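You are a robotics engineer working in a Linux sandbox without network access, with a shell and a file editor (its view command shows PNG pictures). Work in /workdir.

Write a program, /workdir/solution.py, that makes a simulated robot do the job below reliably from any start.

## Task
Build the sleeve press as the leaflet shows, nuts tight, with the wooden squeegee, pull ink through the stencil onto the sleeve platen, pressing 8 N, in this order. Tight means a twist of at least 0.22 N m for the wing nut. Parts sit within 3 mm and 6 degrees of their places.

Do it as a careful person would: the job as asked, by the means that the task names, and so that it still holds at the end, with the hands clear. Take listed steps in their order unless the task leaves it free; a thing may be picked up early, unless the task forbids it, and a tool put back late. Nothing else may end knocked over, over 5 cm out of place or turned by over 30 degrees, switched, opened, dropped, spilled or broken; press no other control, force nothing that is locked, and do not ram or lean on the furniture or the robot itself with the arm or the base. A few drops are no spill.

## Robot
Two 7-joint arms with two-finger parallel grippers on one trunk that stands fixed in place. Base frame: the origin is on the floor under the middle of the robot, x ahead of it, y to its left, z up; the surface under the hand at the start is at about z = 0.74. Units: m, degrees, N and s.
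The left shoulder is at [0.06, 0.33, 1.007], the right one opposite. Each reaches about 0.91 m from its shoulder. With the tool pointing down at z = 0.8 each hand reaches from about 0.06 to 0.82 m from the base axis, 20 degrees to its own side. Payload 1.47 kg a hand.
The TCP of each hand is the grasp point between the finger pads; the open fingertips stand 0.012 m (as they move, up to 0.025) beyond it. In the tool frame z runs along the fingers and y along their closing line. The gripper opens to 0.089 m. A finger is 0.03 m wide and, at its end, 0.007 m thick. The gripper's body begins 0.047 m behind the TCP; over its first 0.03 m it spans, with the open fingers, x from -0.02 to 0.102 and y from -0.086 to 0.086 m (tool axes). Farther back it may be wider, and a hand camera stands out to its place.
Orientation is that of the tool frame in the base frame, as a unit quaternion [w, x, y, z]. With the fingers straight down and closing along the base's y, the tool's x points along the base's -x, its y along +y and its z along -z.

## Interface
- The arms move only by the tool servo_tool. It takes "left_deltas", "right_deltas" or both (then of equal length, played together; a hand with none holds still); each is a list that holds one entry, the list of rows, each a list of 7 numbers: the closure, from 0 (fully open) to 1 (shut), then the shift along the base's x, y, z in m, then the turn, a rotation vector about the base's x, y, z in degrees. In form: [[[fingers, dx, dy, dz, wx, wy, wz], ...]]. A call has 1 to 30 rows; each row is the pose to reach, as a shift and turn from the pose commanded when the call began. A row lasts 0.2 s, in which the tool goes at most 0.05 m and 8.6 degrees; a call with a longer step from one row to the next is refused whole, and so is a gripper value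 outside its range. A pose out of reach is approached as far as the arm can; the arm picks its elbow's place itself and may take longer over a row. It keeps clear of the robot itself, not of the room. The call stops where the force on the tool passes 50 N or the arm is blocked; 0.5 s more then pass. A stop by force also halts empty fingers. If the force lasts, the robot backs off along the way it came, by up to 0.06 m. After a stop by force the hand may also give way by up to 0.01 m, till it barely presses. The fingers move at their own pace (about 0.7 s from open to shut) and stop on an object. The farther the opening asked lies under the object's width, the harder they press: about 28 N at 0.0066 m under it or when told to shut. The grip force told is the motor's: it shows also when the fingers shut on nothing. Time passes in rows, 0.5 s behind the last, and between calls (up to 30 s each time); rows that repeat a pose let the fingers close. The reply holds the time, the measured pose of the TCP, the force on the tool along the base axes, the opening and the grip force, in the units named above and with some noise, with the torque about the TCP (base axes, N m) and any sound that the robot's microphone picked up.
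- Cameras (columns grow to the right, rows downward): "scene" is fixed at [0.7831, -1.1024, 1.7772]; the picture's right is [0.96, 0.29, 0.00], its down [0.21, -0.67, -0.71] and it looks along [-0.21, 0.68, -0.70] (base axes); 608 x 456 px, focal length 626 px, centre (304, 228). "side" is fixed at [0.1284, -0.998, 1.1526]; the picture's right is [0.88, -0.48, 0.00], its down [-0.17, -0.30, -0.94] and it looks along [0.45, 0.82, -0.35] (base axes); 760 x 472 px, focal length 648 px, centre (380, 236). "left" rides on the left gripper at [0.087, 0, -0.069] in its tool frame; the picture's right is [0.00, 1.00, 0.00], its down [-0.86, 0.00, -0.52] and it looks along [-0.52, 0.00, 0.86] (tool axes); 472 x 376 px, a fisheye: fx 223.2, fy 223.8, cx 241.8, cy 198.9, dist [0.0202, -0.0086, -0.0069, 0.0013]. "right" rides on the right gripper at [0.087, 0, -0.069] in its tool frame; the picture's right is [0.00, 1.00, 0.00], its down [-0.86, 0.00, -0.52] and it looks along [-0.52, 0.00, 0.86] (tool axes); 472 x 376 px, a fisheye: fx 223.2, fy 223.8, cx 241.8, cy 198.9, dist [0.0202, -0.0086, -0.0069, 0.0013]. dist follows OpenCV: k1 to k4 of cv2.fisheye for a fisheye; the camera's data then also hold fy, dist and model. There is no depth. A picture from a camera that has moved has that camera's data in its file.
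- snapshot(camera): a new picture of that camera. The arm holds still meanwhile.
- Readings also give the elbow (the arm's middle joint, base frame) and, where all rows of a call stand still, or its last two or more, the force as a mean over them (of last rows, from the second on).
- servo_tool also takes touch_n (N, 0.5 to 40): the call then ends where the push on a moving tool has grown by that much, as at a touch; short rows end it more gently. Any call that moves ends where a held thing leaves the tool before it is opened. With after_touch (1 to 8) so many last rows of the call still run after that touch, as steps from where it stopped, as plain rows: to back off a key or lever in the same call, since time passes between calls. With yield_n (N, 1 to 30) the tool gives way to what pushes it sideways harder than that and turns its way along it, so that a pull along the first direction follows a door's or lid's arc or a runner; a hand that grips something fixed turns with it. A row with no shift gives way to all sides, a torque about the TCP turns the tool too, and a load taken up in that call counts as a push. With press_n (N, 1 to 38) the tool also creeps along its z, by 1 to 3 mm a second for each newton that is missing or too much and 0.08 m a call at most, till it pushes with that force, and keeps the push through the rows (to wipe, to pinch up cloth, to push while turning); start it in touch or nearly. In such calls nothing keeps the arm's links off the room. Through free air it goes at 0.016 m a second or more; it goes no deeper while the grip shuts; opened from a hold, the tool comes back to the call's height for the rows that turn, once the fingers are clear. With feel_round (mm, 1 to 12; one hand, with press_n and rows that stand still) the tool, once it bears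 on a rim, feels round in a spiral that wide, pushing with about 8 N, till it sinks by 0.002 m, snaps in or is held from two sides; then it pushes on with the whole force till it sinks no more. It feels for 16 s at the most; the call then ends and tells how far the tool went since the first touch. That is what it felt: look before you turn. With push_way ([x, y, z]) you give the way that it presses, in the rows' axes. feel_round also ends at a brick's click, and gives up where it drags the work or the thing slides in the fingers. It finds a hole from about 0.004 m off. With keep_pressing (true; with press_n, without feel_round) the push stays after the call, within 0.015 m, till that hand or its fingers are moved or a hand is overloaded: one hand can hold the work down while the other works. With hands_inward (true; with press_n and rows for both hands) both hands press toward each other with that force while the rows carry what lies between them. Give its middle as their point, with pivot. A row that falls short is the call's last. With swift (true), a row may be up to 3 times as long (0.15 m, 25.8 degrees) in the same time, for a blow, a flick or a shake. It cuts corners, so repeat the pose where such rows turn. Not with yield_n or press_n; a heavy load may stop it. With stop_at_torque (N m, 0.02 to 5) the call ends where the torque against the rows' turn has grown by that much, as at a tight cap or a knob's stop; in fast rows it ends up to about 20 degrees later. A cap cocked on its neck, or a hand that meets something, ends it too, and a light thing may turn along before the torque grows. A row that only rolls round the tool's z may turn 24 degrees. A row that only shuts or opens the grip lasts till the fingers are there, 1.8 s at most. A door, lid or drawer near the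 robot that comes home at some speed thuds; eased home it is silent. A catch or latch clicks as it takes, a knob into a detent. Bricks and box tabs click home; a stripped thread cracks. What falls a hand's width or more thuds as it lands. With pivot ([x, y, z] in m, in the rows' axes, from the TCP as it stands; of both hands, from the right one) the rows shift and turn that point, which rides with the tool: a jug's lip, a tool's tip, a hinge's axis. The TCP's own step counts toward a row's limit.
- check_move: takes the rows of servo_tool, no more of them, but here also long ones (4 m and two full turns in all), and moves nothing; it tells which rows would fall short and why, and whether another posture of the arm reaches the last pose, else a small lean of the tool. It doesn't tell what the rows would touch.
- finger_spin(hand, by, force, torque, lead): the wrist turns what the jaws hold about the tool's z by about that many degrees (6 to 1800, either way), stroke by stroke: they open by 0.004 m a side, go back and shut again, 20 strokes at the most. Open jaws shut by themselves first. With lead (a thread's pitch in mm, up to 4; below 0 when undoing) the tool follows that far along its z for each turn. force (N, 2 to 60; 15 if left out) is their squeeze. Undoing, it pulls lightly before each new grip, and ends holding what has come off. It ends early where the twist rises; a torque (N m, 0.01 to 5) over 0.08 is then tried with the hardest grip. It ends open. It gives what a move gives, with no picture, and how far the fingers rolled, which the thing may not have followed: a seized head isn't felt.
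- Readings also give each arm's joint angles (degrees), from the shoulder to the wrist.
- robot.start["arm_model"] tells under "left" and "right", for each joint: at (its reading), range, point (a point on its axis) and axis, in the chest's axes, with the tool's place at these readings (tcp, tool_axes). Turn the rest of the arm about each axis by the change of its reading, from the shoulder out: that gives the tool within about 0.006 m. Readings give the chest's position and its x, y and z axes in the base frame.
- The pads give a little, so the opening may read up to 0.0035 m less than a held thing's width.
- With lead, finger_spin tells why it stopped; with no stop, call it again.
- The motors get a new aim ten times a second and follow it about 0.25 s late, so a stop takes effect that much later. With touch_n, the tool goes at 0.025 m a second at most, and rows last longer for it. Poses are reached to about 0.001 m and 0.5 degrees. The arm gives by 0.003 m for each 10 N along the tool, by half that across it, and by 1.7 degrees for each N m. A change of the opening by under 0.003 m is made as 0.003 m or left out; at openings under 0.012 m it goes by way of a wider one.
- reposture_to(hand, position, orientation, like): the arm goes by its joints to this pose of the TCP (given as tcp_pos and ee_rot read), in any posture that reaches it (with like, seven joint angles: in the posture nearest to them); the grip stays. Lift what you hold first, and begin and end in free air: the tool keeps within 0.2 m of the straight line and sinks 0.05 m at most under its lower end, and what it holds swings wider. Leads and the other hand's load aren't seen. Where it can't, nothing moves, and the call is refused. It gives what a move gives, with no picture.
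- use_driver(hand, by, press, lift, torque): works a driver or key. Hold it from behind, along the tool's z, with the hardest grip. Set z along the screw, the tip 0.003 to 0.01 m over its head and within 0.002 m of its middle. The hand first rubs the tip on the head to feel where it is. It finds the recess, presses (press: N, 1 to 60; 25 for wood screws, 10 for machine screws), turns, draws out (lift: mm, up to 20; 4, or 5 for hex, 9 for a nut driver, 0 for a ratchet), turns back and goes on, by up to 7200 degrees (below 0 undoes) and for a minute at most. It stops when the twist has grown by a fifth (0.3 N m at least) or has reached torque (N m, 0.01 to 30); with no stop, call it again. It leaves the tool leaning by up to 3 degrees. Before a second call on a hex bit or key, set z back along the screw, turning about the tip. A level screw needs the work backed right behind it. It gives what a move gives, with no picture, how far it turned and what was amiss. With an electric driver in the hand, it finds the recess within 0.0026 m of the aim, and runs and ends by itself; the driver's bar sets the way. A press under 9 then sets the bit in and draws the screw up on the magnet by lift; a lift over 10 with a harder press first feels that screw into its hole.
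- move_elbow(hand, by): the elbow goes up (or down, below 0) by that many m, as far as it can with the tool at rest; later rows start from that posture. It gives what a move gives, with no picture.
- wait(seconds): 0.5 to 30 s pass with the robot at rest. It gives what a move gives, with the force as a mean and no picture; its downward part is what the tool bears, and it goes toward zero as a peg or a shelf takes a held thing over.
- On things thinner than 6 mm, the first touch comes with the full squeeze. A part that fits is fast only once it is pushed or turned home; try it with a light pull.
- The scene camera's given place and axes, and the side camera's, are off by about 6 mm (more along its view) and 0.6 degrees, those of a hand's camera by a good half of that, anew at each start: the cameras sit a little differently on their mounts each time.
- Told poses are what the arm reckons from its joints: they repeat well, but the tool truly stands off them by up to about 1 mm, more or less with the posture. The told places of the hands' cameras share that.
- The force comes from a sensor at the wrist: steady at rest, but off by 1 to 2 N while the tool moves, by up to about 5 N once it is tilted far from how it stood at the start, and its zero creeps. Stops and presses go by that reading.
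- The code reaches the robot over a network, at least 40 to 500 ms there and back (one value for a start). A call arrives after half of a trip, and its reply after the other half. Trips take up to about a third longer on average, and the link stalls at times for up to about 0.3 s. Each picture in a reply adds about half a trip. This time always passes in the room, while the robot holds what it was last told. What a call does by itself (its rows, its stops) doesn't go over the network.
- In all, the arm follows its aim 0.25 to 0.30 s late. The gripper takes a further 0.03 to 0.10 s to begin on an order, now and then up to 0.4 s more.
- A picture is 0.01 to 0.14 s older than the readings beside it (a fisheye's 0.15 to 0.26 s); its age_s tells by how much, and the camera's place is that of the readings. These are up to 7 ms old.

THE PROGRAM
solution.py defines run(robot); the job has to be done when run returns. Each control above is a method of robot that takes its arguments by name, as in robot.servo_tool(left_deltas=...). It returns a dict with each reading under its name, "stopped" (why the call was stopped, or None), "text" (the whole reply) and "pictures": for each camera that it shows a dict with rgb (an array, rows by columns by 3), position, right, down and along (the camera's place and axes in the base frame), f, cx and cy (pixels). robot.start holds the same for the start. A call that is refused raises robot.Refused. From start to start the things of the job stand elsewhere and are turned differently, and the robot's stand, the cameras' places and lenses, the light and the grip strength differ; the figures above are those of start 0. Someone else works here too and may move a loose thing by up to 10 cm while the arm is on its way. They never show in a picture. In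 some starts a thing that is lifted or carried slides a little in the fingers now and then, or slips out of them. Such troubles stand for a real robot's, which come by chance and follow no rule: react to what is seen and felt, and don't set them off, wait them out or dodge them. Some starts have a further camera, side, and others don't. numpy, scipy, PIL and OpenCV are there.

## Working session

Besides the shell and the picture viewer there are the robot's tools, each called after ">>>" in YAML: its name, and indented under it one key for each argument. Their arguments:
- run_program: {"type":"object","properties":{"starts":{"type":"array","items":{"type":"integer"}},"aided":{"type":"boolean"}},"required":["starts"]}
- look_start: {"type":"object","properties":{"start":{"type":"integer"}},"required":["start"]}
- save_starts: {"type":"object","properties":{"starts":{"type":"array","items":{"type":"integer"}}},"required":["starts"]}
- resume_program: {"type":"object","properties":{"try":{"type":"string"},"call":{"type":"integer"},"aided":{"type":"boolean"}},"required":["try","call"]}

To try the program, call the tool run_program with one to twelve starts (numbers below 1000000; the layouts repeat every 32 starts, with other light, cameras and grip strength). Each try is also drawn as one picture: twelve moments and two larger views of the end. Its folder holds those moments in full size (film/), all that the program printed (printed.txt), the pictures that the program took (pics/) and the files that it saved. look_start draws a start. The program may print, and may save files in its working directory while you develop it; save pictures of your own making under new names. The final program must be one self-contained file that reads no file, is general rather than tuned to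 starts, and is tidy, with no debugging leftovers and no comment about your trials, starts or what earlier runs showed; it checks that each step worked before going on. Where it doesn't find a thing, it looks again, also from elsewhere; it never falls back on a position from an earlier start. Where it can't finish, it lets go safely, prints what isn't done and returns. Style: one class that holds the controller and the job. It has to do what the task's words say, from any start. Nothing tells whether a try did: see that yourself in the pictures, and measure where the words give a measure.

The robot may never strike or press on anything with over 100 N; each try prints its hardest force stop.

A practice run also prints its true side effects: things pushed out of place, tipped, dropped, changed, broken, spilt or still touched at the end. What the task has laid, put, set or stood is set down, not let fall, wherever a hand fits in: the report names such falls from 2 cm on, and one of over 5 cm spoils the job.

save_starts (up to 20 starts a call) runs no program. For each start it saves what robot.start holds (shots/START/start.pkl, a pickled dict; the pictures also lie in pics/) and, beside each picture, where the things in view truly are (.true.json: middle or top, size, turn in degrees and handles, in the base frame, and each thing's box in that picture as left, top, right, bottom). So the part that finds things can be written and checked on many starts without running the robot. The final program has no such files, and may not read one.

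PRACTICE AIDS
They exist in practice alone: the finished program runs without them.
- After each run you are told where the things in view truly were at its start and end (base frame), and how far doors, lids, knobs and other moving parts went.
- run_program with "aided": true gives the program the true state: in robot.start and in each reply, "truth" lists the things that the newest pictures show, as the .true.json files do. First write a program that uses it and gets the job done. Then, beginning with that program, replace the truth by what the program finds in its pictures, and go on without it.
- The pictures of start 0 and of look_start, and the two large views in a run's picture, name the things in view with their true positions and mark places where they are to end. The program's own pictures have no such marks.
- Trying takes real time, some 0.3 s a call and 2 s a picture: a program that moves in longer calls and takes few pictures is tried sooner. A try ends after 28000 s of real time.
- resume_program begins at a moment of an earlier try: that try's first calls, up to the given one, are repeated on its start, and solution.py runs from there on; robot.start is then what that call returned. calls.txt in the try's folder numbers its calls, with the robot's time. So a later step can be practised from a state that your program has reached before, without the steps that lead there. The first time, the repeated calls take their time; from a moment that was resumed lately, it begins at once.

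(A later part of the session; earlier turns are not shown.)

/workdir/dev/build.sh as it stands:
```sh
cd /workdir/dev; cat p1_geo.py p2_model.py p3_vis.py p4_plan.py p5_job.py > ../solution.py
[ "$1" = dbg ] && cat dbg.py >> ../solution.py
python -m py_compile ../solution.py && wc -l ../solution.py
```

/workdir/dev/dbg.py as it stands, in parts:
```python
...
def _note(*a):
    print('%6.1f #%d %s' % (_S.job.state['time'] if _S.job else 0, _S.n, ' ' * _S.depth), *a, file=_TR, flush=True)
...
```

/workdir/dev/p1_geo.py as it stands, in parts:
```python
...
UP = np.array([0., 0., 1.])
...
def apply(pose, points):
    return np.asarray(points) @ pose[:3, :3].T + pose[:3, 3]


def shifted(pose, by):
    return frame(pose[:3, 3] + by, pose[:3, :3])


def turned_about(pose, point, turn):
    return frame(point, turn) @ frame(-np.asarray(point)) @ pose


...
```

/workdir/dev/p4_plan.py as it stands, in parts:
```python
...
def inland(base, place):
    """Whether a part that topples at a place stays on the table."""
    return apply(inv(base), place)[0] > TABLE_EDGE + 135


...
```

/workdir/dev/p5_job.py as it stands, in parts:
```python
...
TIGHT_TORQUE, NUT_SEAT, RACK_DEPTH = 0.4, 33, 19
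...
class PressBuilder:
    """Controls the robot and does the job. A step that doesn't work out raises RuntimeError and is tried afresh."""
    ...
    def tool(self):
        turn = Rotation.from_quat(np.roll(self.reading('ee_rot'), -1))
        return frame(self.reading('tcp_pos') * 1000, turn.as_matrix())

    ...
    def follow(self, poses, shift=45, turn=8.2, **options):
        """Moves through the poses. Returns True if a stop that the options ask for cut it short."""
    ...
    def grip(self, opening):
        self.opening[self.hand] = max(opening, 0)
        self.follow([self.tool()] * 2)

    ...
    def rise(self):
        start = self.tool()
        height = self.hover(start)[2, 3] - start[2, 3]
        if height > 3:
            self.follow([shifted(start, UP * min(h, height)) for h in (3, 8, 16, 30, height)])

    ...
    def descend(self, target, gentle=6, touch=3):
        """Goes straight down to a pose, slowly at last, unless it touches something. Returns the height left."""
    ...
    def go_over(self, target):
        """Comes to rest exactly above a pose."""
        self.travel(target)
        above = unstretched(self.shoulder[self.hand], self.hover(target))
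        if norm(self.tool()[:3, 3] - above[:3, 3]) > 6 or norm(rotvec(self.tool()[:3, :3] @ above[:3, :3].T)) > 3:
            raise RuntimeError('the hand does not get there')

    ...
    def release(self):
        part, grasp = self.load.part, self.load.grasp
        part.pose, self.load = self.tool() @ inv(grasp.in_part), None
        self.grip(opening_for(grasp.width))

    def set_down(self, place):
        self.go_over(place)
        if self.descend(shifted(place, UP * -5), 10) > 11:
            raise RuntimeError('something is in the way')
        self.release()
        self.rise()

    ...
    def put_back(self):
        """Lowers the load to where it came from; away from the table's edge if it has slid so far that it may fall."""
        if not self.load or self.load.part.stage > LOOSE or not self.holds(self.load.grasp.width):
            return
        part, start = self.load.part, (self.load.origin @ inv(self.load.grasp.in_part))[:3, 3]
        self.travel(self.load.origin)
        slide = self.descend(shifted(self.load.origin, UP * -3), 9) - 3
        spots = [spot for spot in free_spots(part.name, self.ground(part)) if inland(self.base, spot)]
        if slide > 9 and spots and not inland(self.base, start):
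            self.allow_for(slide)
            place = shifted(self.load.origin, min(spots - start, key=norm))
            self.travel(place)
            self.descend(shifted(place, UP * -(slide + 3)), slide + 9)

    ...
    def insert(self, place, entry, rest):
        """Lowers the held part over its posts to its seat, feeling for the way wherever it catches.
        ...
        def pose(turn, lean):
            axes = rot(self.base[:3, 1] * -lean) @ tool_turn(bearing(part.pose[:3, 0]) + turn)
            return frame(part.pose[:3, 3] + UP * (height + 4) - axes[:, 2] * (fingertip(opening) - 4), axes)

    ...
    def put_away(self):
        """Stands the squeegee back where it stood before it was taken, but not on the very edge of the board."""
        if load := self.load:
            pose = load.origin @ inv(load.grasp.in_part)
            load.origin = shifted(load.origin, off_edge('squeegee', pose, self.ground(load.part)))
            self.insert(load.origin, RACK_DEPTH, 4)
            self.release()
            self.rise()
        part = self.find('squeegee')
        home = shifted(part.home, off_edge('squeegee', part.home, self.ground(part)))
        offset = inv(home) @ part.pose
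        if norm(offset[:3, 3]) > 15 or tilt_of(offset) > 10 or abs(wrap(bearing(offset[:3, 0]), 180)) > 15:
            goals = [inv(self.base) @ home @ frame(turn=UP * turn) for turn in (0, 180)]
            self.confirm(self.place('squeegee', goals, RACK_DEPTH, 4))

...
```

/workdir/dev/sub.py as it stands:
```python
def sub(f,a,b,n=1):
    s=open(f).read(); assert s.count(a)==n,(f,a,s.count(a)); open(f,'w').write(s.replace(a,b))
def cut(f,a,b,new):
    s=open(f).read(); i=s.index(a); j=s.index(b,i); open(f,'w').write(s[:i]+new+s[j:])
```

```bash
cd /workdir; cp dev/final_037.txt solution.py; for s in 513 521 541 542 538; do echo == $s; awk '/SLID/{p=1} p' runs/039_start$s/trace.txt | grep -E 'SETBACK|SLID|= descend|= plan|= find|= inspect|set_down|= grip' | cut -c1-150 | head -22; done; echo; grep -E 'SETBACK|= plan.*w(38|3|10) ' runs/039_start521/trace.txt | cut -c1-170
```

```text
== 513
1823.9 #938  SLID 30 18 20
1826.7 #940    = descend <-139.1 295.2 67.0|0> 0 -> 8.7 F [-0.3  0.1  0.9] M0.00 w22.1 <-139.8 295.9 75.7|0>
1826.7 #940  SETBACK away something is in the way
1831.2 #943  = descend <-139.1 295.2 36.6|0> 9 -> 39.2 F [-0.6  0.3  0.9] M-0.01 w22.1 <-139.9 295.9 75.8|0>
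1840.3 #947  = descend <40.2 320.3 36.5|0> 45.2 -> 39.2 F [-0.1  0.1 -0.2] M0.01 w22.1 <40.0 320.2 75.7|0>
1841.8 #948  = grip 31 -> None F [0.  0.2 0. ] M0.00 w31.4 <40.0 320.2 75.6|0>
1851.9 #955    = inspect squeegee<31.8 278.0 -18.0|0> t0 -> None F [0.1 0.2 0.1] M0.00 w88.8 cpu2.0
1851.9 #955   = find -> squeegee<31.8 278.0 -18.0|0> t0 F [0.1 0.2 0.1] M0.00 w88.8 cpu2.0
1851.9 #955   = find -> squeegee<31.8 278.0 -18.0|0> t0 F [0.1 0.2 0.1] M0.00 w88.8 cpu0.0
1851.9 #955   = find -> squeegee<31.8 278.0 -18.0|0> t0 F [0.1 0.2 0.1] M0.00 w88.8 cpu0.0
1851.9 #956   = plan -> plan(grasp(left w22 l0 g0) fit><-139.3 294.9 39.5|0> c0.0) F [0.1 0.2 0.1] M0.00 w88.8 cpu0.3
1868.9 #963    = descend <31.8 279.8 39.5|0> 6 -> 0.2 F [0.3 0.  0.1] M0.00 w30.4 <32.1 279.8 39.7|0>
1870.3 #964    = grip 12 -> None F [0.3 0.2 0.2] M0.01 w22.1 <32.1 279.8 39.7|0>
1879.8 #971    = descend <-139.3 294.9 66.9|0> 0 -> -0.2 F [ 0.5  0.1 -0.5] M0.00 w22.1 <-139.7 295.4 66.7|0>
1889.8 #975   = grip 31 -> None F [0.2 0.2 0.1] M0.00 w30.7 <-138.4 294.7 40.0|1>
== 521
1840.8 #951  SLID 34 20 28
1845.1 #954    = descend <-131.0 228.7 71.9|0> 0 -> 1.5 F [ 0.7 -0.1 -1.1] M0.00 w22.1 <-131.0 228.7 73.4|0>
1937.6 #1002   = grip 31 -> None F [ 0.2 -0.6 -1.5] M0.00 w31.4 <-128.0 231.7 44.4|1>
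1946.8 #1009    = inspect squeegee<-191.0 194.3 12.0|90> t90 -> None F [ 0.1 -0.6 -1.4] M0.00 w88.8 cpu3.4
1946.8 #1009   = find -> squeegee<-191.0 194.3 12.0|90> t90 F [ 0.1 -0.6 -1.4] M0.00 w88.8 cpu3.4
1946.8 #1009   = find -> squeegee<-191.0 194.3 12.0|90> t90 F [ 0.1 -0.6 -1.4] M0.00 w88.8 cpu0.0
1946.8 #1009   = find -> squeegee<-191.0 194.3 12.0|90> t90 F [ 0.1 -0.6 -1.4] M0.00 w88.8 cpu0.0
1946.8 #1010   = plan -> plan(grasp(left w22 l-26 g0) stage><38.6 334.6 28.1|64> c1.9) F [ 0.1 -0.6 -1.4] M0.00 w88.8 cpu0.3
1963.7 #1017    = descend <-151.1 216.4 26.7|26> 6 -> -0.0 F [-0.3 -0.7 -1.5] M-0.03 w30.4 <-151.6 216.6 26.7|26>
1965.4 #1018    = grip 12 -> None F [-0.1 -0.3 -1.4] M-0.04 w22.1 <-151.6 216.7 26.8|26>
1967.2 #1019   set_down <38.6 334.6 28.1|64>
1977.3 #1022    = descend <38.6 334.6 23.1|64> 10 -> 5.1 F [ 0.7 -0.3 -1.1] M-0.09 w22.1 <38.3 334.9 28.2|64>
1978.8 #1023    = grip 31 -> None F [ 0.5  0.  -1.5] M-0.08 w31.4 <38.3 334.9 28.2|64>
1990.7 #1030    = inspect squeegee<40.5 319.5 -18.0|0> t0 -> None F [ 0.2 -0.6 -1.6] M-0.01 w88.8 cpu1.9
1990.7 #1030   = find -> squeegee<40.5 319.5 -18.0|0> t0 F [ 0.2 -0.6 -1.6] M-0.01 w88.8 cpu1.9
1990.7 #1031   = plan -> plan(grasp(left w22 l0 g0) fit><-131.7 228.8 39.5|0> c0.0) F [ 0.2 -0.6 -1.6] M-0.01 w88.8 cpu0.2
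2006.5 #1038    = descend <40.4 318.9 39.5|0> 6 -> 0.4 F [ 0.  -0.4 -1.8] M0.00 w30.7 <40.9 318.3 39.9|0>
2008.0 #1039    = grip 12 -> None F [ 0.1 -0.5 -1.2] M0.00 w22.1 <40.9 318.4 40.0|0>
2019.2 #1047    = descend <-132.1 228.4 66.9|0> 0 -> -0.0 F [-0.1 -0.5 -2. ] M0.00 w22.1 <-132.2 228.6 66.9|0>
2029.1 #1051   = grip 31 -> None F [ 0.2 -0.3 -1.5] M0.00 w31.4 <-131.9 228.3 39.8|0>
== 541
1463.5 #896  SLID 20 -15 -20
1466.7 #899    = descend <40.7 320.7 75.0|0> 0 -> 0.6 F [-0.5 -1.1 -0.8] M0.00 w22.0 <41.1 321.2 75.7|0>
1522.5 #926  SETBACK away it does not go down
1526.7 #929  = descend <40.7 320.7 44.6|0> 9 -> 22.0 F [-0.6 -0.9  0.6] M0.00 w22.0 <40.5 321.0 66.6|0>
1528.0 #930  = grip 31 -> None F [-0.2 -1.1  0.1] M0.00 w31.2 <40.5 321.0 66.6|0>
1534.5 #937    = inspect squeegee<76.3 325.1 -18.0|0> t0 -> None F [-0.3 -0.8 -0.2] M-0.01 w88.8 cpu1.9
1534.5 #937   = find -> squeegee<76.3 325.1 -18.0|0> t0 F [-0.3 -0.8 -0.2] M-0.01 w88.8 cpu1.9
1534.5 #937   = find -> squeegee<76.3 325.1 -18.0|0> t0 F [-0.3 -0.8 -0.2] M-0.01 w88.8 cpu0.0
1534.5 #937   = find -> squeegee<76.3 325.1 -18.0|0> t0 F [-0.3 -0.8 -0.2] M-0.01 w88.8 cpu0.0
1534.5 #938   = plan -> plan(grasp(left w22 l0 g0) fit><-137.8 191.2 39.5|0> c0.2) F [-0.3 -0.8 -0.2] M-0.01 w88.8 cpu0.2
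1545.7 #945    = descend <77.2 325.6 39.5|0> 6 -> -0.2 F [-0.5 -1.2 -0.1] M0.00 w30.8 <76.7 325.6 39.3|0>
1546.8 #946    = grip 12 -> None F [-0.6 -1.1  0. ] M-0.01 w22.0 <76.5 325.6 39.3|0>
1554.4 #953    = descend <-138.4 190.8 66.9|0> 0 -> -0.5 F [-0.5 -1.1 -0.4] M-0.01 w22.0 <-138.8 191.1 66.4|0>
1562.9 #957   = grip 31 -> None F [-0.3 -1.3  0. ] M-0.01 w30.8 <-138.3 190.7 39.2|0>
== 542
1403.4 #832  SLID 30 0 0
1407.7 #835    = descend <-130.3 179.4 68.9|0> 0 -> 1.4 F [-0.5  0.8  1.3] M0.02 w22.0 <-130.5 178.9 70.3|0>
1444.8 #856  SETBACK away it does not go down
1449.0 #859  = descend <-130.3 179.4 38.5|0> 9 -> 31.5 F [-0.8  1.5  1.6] M0.03 w22.0 <-130.4 179.7 70.0|0>
1458.9 #863  = descend <39.7 319.9 37.8|0> 37.5 -> 32.2 F [-0.1  1.4  1.1] M0.02 w22.0 <40.5 321.0 70.0|0>
1460.2 #864  = grip 31 -> None F [0.2 1.5 0.4] M0.02 w31.3 <40.5 321.0 70.0|0>
1467.3 #871    = inspect squeegee<40.5 321.3 -18.0|0> t0 -> None F [0.  1.2 0.5] M0.02 w88.7 cpu1.7
1467.3 #871   = find -> squeegee<40.5 321.3 -18.0|0> t0 F [0.  1.2 0.5] M0.02 w88.7 cpu1.7
1467.3 #871   = find -> squeegee<40.5 321.3 -18.0|0> t0 F [0.  1.2 0.5] M0.02 w88.7 cpu0.0
1467.3 #871   = find -> squeegee<40.5 321.3 -18.0|0> t0 F [0.  1.2 0.5] M0.02 w88.7 cpu0.0
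1467.3 #872   = plan -> plan(grasp(left w22 l0 g0) fit><-130.0 179.1 39.5|0> c0.5) F [0.  1.2 0.5] M0.02 w88.7 cpu0.2
1478.9 #879    = descend <40.0 321.0 39.5|0> 6 -> -0.2 F [-0.4  1.3  0.6] M0.02 w30.4 <39.5 320.8 39.3|0>
1480.4 #880    = grip 12 -> None F [-0.3  0.8  1. ] M0.01 w22.0 <39.5 320.8 39.4|0>
1488.7 #887    = descend <-130.5 179.0 66.9|0> 0 -> -0.3 F [-0.1  1.   0.1] M0.02 w22.0 <-130.0 179.3 66.6|0>
1497.8 #891   = grip 31 -> None F [0.  1.3 0.9] M0.02 w30.7 <-130.6 179.0 39.5|0>
== 538
1829.5 #968  SLID 12 0 0
1832.6 #970    = descend <-41.6 460.1 55.6|1> 0 -> -0.7 F [-1.   0.3 -1.2] M0.00 w22.0 <-41.1 460.0 54.9|1>
1879.6 #992  SETBACK away it does not go down
1885.3 #995  = descend <-41.6 460.1 25.2|1> 9 -> 13.7 F [-0.9  0.2 -0.3] M-0.01 w22.0 <-41.0 460.3 38.9|2>
1887.0 #996  = grip 31 -> None F [-0.8  0.3 -0.5] M-0.01 w31.3 <-40.9 460.3 38.9|2>
1895.6 #1003    = inspect squeegee<-41.6 457.3 -30.0|0> t0 -> None F [-0.8  0.3 -0.7] M-0.01 w88.9 cpu3.5
1895.6 #1003   = find -> squeegee<-41.6 457.3 -30.0|0> t0 F [-0.8  0.3 -0.7] M-0.01 w88.9 cpu3.5

 226.3 #108  SETBACK spacer stopped in row 14 (right hand): the held thing left the tool; the commanded pose is now the measured one
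 362.2 #177  = plan -> plan(grasp(right w38 l0 g0) fit><105.0 0.0 44.7|0> c0.4) F [0.  0.1 0.2] M0.01 w28.7 cpu0.5
 527.2 #274  = plan -> plan(grasp(right w38 l0 g1) stage><-130.0 -250.3 5.3|69> c4.7) F [0.3 0.3 0.1] M0.01 w88.8 cpu0.2
 569.6 #296  = plan -> plan(grasp(right w38 l0 g0) fit><105.0 -105.0 73.7|0> c12.0) F [0.4 0.2 0.1] M0.01 w88.8 cpu0.3
 801.9 #412  = plan -> plan(grasp(right w38 l0 g1) stage><-130.2 -250.1 5.6|69> c5.7) F [ 0.2  0.2 -0.2] M-0.01 w88.8 cpu0.2
 844.2 #434  = plan -> plan(grasp(right w38 l14 g0) fit><100.5 102.4 76.1|14> c13.9) F [ 0.4  0.2 -0.1] M-0.01 w88.8 cpu0.2
 864.8 #444  SETBACK nut stopped in row 6 (right hand): the held thing left the tool; the commanded pose is now the measured one
 881.0 #457  SETBACK nut there is no room for the fingers
 894.8 #462  SETBACK nut there is no room for the fingers
 981.8 #492  SETBACK nut there is no room for the fingers
1007.1 #504  SETBACK nut there is no room for the fingers
1032.6 #516  SETBACK nut there is no room for the fingers
1048.7 #525  = plan -> plan(grasp(left w38 l7 g1) fit><104.9 99.6 79.0|7> c17.5) F [-0.2  0.2 -0.6] M-0.01 w88.4 cpu0.1
```

```bash
cd /workdir; for r in runs/039_*; do echo -n "$(basename $r): "; grep SETBACK $r/trace.txt | sed 's/ *\([0-9.]*\) #\([0-9]*\) .*SETBACK /#\2 /; s/stopped in row.*left the tool.*/SLIP/' | cut -c1-48 | awk '{printf "%s; ", $0}'; echo; done | cut -c1-330; cat dev/tr.sh; grep -B14 -A3 'SETBACK pull' runs/039_start538/trace.txt | cut -c1-160
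```

```text
039_start513: #136 spacer the grip missed; #940 away something is in the way; 
039_start520: #122 spacer it does not go down; #670 riser SLIP; #957 away it does not go down; 
039_start521: #108 spacer SLIP; #444 nut SLIP; #457 nut there is no room for the fingers; #462 nut there is no room for the fingers; #492 nut there is no room for the fingers; #504 nut there is no room for the fingers; #516 nut there is no room for the fingers; 
039_start523: #877 away it does not go down; 
039_start524: #108 spacer it does not go down; #318 nut SLIP; #647 fork SLIP; #918 screen SLIP; #1019 away it does not go down; 
039_start535: 
039_start538: #159 rail it does not sit in its place; #663 platen SLIP; #676 platen there is no room for the fingers; #681 platen there is no room for the fingers; #923 pull SLIP; #992 away it does not go down; 
039_start541: #827 pull SLIP; #926 away it does not go down; 
039_start542: #646 pad there is no room for the fingers; #856 away it does not go down; 
039_start543: #847 away it does not go down; 
039_start545: 
039_start553: #173 rail it does not go down; 
# tr.sh run from to : compact trace
awk -v a=$2 -v b=$3 '$1>=a && $1<=b' /workdir/runs/$1/trace.txt | grep -v "= find\|= sight_base\| find \|= inspect\| plan [a-z]*<" | sed 's/-> None //; s/cpu[0-9.]*//; s/\[ */[/g; s/  */ /g' | cut -c1-${4:-140}
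1670.8 #890    = inspect squeegee<-50.9 456.1 -30.0|0> t0 -> None F [-0.8  0.4 -0.8] M-0.02 w88.9 cpu3.3
1670.8 #890   = find -> squeegee<-50.9 456.1 -30.0|0> t0 F [-0.8  0.4 -0.8] M-0.02 w88.9 cpu3.3
1670.8 #890   plan squeegee<-50.9 456.1 -30.0|0> t0 [2]
1670.8 #891   = plan -> plan(grasp(left w22 l0 g0) fit><64.0 0.0 90.0|0> c0.0) F [-0.8  0.4 -0.8] M-0.02 w88.9 cpu0.3
1670.8 #891   pick squeegee<-50.9 456.1 -30.0|0> t0 grasp(left w22 l0 g0)
1678.8 #895    refine pick moved [-0.4  0.3 -1.7] turn [ 0.  -0.  -1.1] sup 0.57 vs wooden squeegee [-0.  -0.3 -1. ] t0
1686.2 #898    = descend <-51.2 456.4 27.5|0> 6 -> 0.3 F [-0.8  0.3 -0.5] M-0.02 w31.0 <-50.7 456.0 27.8|0>
1687.7 #899    = grip 12 -> None F [-0.8  0.6 -0.5] M-0.01 w22.0 <-50.8 456.1 27.8|0>
1695.2 #904    refine <genexpr> moved [-0.2 -0.  -0. ] turn [-0.  -0.   0.2] sup 0.89 vs press base [-0.8  0.   0.2] t0
1695.2 #904   = sight_base [2] -> None F [-0.7  0.3 -1.2] M-0.02 w22.0 <99.0 -0.9 129.9|0>
1708.0 #910   = descend <64.0 -0.4 85.0|0> 26 -> 5.8 F [-0.6  0.4 -0.2] M-0.02 w22.0 <63.7 -0.4 90.8|0>
1732.9 #919  = descend <-49.2 456.4 26.2|0> 8 -> 1.6 F [-0.7  0.4 -0.5] M-0.02 w22.0 <-49.2 456.9 27.9|1>
1734.3 #920  = grip 33 -> None F [-0.8  0.5 -0.6] M-0.01 w32.8 <-49.2 456.9 27.9|1>
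1737.1 #922  = grip 12 -> None F [-0.7  0.3 -0.6] M-0.02 w22.0 <-49.3 456.3 39.7|1>
1738.7 #923  SETBACK pull stopped in row 5 (left hand): the held thing left the tool; the commanded pose is now the measured one
1740.2 #924  = grip 31 -> None F [-0.7  0.3 -0.7] M-0.02 w31.0 <-48.9 456.6 89.6|1>
1742.0 #925  untangle
1742.0 #925  pull
```

```bash
cd /workdir; cmp solution.py dev/final_037.txt && echo "solution = final_037"; for a in "520 122" "524 108" "553 173"; do set -- $a; echo == $1; grep -B16 "#$2  *SETBACK" runs/039_start$1/trace.txt | grep -v "refine\|sight_base" | sed 's/-> None //; s/\[ */[/g; s/  */ /g' | cut -c1-150; done; echo == 538;  grep -B8 -A12 "#159  *SETBACK" runs/039_start538/trace.txt | sed 's/-> None //; s/\[ */[/g; s/  */ /g' | cut -c1-170
```

```text
solution = final_037
== 520
 171.9 #88 = sink 795.6 [-0.3 0. -0.2] -> 840.4 F [0.5 -2.7 -0.3] M0.00 w19.5 <106.7 -104.1 70.8|1>
 172.7 #89 = feel_round <104.9 -105.0 72.4|0> 2.7 2.2 -> False F [-0.5 -3.3 0.7] M0.00 w19.5 <106.2 -104.0 69.4|1>
 180.6 #95 = sink 795.6 [-0.3 0. -0.2] -> 831.4 F [-0.1 -1. -0.2] M0.00 w19.1 <105.8 -104.5 61.8|1>
 187.6 #98 = feel_round <105.8 -104.5 61.8|1> 1.3 1.8 -> False F [0.8 -0.9 0.2] M0.01 w18.8 <106.0 -104.3 60.3|1>
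 188.9 #99 = sink 795.6 [-0.3 0. -0.2] -> 829.8 F [-0.1 -0.7 0.2] M0.01 w18.8 <106.0 -104.3 60.2|1>
 192.9 #101 = feel_round <105.8 -104.5 61.8|1> 1.7 2.2 -> False F [5.5 1.1 -0.1] M0.01 w18.8 <105.6 -104.5 59.3|1>
 195.2 #103 = sink 795.6 [-0.3 0. -0.2] -> 828.5 F [0.6 -0.1 0.6] M0.00 w18.8 <105.7 -104.6 58.9|1>
 202.3 #106 = feel_round <105.7 -104.6 58.9|1> 1.3 1.8 -> False F [-0.6 -2.4 3.6] M-0.01 w18.8 <105.9 -104.2 58.6|1>
 204.6 #108 = sink 795.6 [-0.3 0. -0.2] -> 828.2 F [0.5 -0.7 0.1] M0.01 w18.8 <106.0 -104.2 58.6|1>
 211.7 #111 = feel_round <105.7 -104.6 58.9|1> 1.7 2.2 -> False F [1.4 1.6 2.5] M0.02 w18.8 <105.8 -105.3 58.5|1>
 213.7 #113 = sink 795.6 [-0.3 0. -0.2] -> 828.1 F [-0.2 0.8 0.8] M0.00 w18.8 <105.9 -105.5 58.5|1>
 221.0 #116 = feel_round <105.7 -104.6 58.9|1> 2.1 2.6 -> False F [3.2 -0.4 2.2] M0.00 w18.8 <105.7 -105.3 58.5|1>
 223.1 #118 = sink 795.6 [-0.3 0. -0.2] -> 828.1 F [0.2 0.4 -0.5] M0.00 w18.8 <105.8 -105.5 58.5|1>
 230.4 #121 = feel_round <105.7 -104.6 58.9|1> 2.5 3.0 -> True F [-0.4 -0.3 -0.2] M0.00 w18.8 <106.1 -104.8 58.5|1>
 231.8 #122 = sink 795.6 [-0.3 0. -0.2] -> 828.0 F [-0.2 -0.4 -0.1] M0.01 w18.8 <105.9 -104.6 58.4|1>
 231.8 #122 !! insert it does not go down
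 231.8 #122 SETBACK spacer it does not go down
== 524
 157.5 #76 insert <104.9 -105.0 28.5|0> 44 2.5
 162.3 #78 = descend <104.9 -105.0 79.2|0> 0 -> -0.6 F [0. -0.1 0.1] M0.01 w18.3 <103.8 -105.4 78.6|0>
 168.4 #81 = sink 795.8 [0. -0.3 -0.1] -> 841.1 F [-0.1 -0.4 0.8] M0.00 w18.3 <105.4 -106.1 71.3|0>
 172.6 #83 = feel_round <105.4 -106.1 71.3|0> 2.1 1.8 -> False F [0.5 2.5 0.5] M0.01 w18.3 <104.8 -105.3 69.6|0>
 179.8 #87 = sink 795.8 [0. -0.3 -0.1] -> 826.8 F [0.9 2.4 0.4] M0.00 w18.3 <105.4 -105.4 57.0|0>
 187.2 #90 = feel_round <105.4 -105.4 57.0|0> 1.3 1.8 -> False F [2.2 2.2 2.8] M0.00 w18.3 <105.3 -105.4 57.0|0>
 189.8 #92 = sink 795.8 [0. -0.3 -0.1] -> 826.8 F [0.5 0.4 0.5] M0.01 w18.3 <105.4 -105.4 57.0|0>
 197.3 #95 = feel_round <105.4 -105.4 57.0|0> 1.7 2.2 -> False F [1.2 3.2 2.5] M0.00 w18.3 <104.9 -105.4 57.1|1>
 199.6 #97 = sink 795.8 [0. -0.3 -0.1] -> 826.8 F [1.5 2.4 0.5] M0.01 w18.3 <104.8 -105.5 57.0|0>
 207.1 #100 = feel_round <105.4 -105.4 57.0|0> 2.1 2.6 -> False F [3.7 3.1 3.4] M-0.01 w18.3 <104.7 -105.7 57.1|0>
 209.6 #102 = sink 795.8 [0. -0.3 -0.1] -> 826.9 F [3.6 1.9 -0.1] M-0.01 w18.3 <104.6 -105.8 57.1|0>
 219.3 #106 = feel_round <105.4 -105.4 57.0|0> 2.5 3.0 -> False F [0.2 2.5 4.4] M0.01 w18.3 <104.6 -106.0 57.1|1>
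 221.7 #108 = sink 795.8 [0. -0.3 -0.1] -> 826.9 F [1.8 2.1 0. ] M0.00 w18.3 <104.8 -106.1 57.1|1>
 221.7 #108 !! insert it does not go down
 221.7 #108 SETBACK spacer it does not go down
== 553
 275.4 #143 insert <105.0 0.1 44.7|0> 26 3
 278.2 #145 = descend <105.0 0.1 83.0|0> 0 -> -1.8 F [-0.1 -0.2 -0.6] M0.00 w38.0 <105.3 -0.8 81.2|0>
 287.7 #150 = sink 812.0 [-0.4 -0.4 -0.7] -> 836.1 F [-0.5 0. -0.5] M-0.02 w38.0 <104.2 0.6 66.3|0>
 291.9 #152 = feel_round <104.2 0.6 66.3|0> 1.3 1.8 -> False F [-3.2 -1.7 -0.7] M-0.01 w38.0 <104.4 0.5 64.3|0>
 298.4 #156 = sink 812.0 [-0.4 -0.4 -0.7] -> 827.3 F [-0.3 -0.7 0.1] M0.00 w38.0 <104.1 0.4 57.5|1>
 305.6 #159 = feel_round <104.1 0.4 57.5|1> 1.3 1.8 -> False F [-1.2 -1.8 2.9] M-0.13 w38.0 <104.0 0.4 56.7|1>
 308.3 #161 = sink 812.0 [-0.4 -0.4 -0.7] -> 826.4 F [-0.6 -0.3 1.5] M0.00 w38.0 <104.0 0.1 56.6|1>
 315.4 #164 = feel_round <104.1 0.4 57.5|1> 1.7 2.2 -> False F [-3. -3.7 4.6] M-0.27 w38.0 <104.3 0.5 56.5|0>
 318.0 #166 = sink 812.0 [-0.4 -0.4 -0.7] -> 826.3 F [-0.2 -2.3 1.4] M-0.14 w38.0 <103.8 0.6 56.5|0>
 322.1 #168 = feel_round <104.1 0.4 57.5|1> 2.1 2.6 -> True F [-2.3 -3.4 2.8] M-0.04 w38.0 <104.1 0.7 56.5|0>
 324.5 #170 = sink 812.0 [-0.4 -0.4 -0.7] -> 826.3 F [-2.1 -3.3 1.7] M0.02 w38.0 <104.1 0.7 56.5|0>
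 328.3 #172 = feel_round <104.1 0.4 57.5|1> 2.5 3.0 -> True F [0.3 -1.2 1. ] M-0.04 w38.0 <104.3 0.8 56.5|0>
 329.9 #173 = sink 812.0 [-0.4 -0.4 -0.7] -> 826.3 F [0.2 -0.6 0.9] M0.00 w38.0 <104.3 0.8 56.5|0>
 329.9 #173 !! insert it does not go down
 329.9 #173 SETBACK rail it does not go down
== 538
 313.7 #159 refine fitted moved [0.4 0.6 0.2] turn [0. -0. -0.7] sup 0.29 vs register rail [-3.8 2.6 -25.5] t13
 313.7 #159 refine fitted moved [0.6 0.6 1.1] turn [-0.8 2.2 0.2] sup 0.72 vs register rail [0.2 -0.4 1. ] t13
 313.7 #159 refine fitted moved [-0.2 -0.2 0. ] turn [0. 0. -0.4] sup 0.12 vs register rail [-2.2 -3. -45.6] t13
 313.7 #159 refine fitted moved [1. 0.7 1.8] turn [-1.1 4.6 0.8] sup 0.72 vs register rail [0.2 -0.4 0.9] t13
 313.7 #159 locate rail ['<105.7 32.5 27.9|13> 0.78+0.72']
 313.7 #159 refine close_look moved [1.1 -6.3 4. ] turn [10.5 0.7 0.6] sup 0.50 vs register rail [0.7 -36.9 -5.3] t13
 313.7 #159 = inspect rail<105.7 32.5 27.9|13> t13 F [-0.3 0. 0.5] M0.00 w88.6 cpu2.5
 313.7 #159 !! confirm it does not sit in its place
 313.7 #159 SETBACK rail it does not sit in its place
 313.7 #159 untangle
 313.7 #159 find rail
 313.7 #159 = find -> rail<105.7 32.5 27.9|13> t13 F [-0.3 0. 0.5] M0.00 w88.6 cpu0.0
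 313.7 #159 find rail
 313.7 #159 = find -> rail<105.7 32.5 27.9|13> t13 F [-0.3 0. 0.5] M0.00 w88.6 cpu0.0
 313.7 #159 plan rail<105.7 32.5 27.9|13> t13 [2]
 313.7 #160 = plan -> plan(grasp(right w38 l0 g0) fit><105.0 -20.0 44.7|0> c1.6) F [-0.3 0. 0.5] M0.00 w88.6 cpu0.6
 313.7 #160 pick rail<105.7 32.5 27.9|13> t13 grasp(right w38 l0 g0)
 322.7 #164 refine pick moved [-0. -0.4 0.4] turn [0. -0. -0.1] sup 0.73 vs register rail [0.1 -0.8 0.8] t13
 329.4 #167 = descend <105.5 6.7 49.5|13> 6 -> 0.2 F [-0.6 0.1 0.5] M-0.03 w47.5 <105.4 6.9 49.8|13>
 331.0 #168 = grip 28 F [-0.4 0.3 1. ] M0.00 w38.2 <106.2 6.8 50.1|13>
 338.2 #173 refine <genexpr> moved [0.4 0.6 -0. ] turn [0. -0. 0.1] sup 0.73 vs press base [1. -0.1 0.2] t0
```

```bash
cd /workdir/dev; python3 - <<'E'
from sub import *
f='p5_job.py'
sub(f,'''            self.insert(load.origin, RACK_DEPTH, 4)
            self.release()
            self.rise()
''','''            if inland(self.base, pose[:3, 3]):
                self.insert(load.origin, RACK_DEPTH, 4)
                self.release()
                self.rise()
            else:
                self.set_down(load.origin)
''')
sub(f,"if slide > 9 and spots","if slide > 6 and spots")
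E
cp variant_nat.txt variant.py; cat >> variant.py <<'E'

_SLIDE = {585: (34, 20, 28), 587: (10, 10, 15), 588: (5, 0, 8), 605: (12, -10, -15)}
_pull0 = PressBuilder.pull
def _pull(self):
    _pull0(self)
    dz, dx, a = _SLIDE.pop(_START, (0, 0, 0))
    if dz:
        load = self.load; o = load.origin; self.go_over(o); self.descend(shifted(o, -UP * 2), 8)
        self.load = None; self.grip(33); T = shifted(self.tool(), UP * dz + o[:3, 0] * dx); tip = apply(T, UP * 20)
        self.follow([T, turned_about(T, tip, T[:3, 1] * a)], shift=8); self.grip(12); self.load = load
        self.follow([shifted(self.tool(), UP * 50), shifted(T, UP * 50), shifted(T, UP * 50 + self.base[:3, 0] * 60)], shift=15); _note('SLID', dz, dx, a)
PressBuilder.pull = _pull
E
bash build.sh dbg; python3 -c "
for s in (585,587,588,605,578,579,581,593,594,595,597,603): print(s%32,end=' ')"
```

```text
1954 ../solution.py
9 11 12 29 2 3 5 17 18 19 21 27 
```

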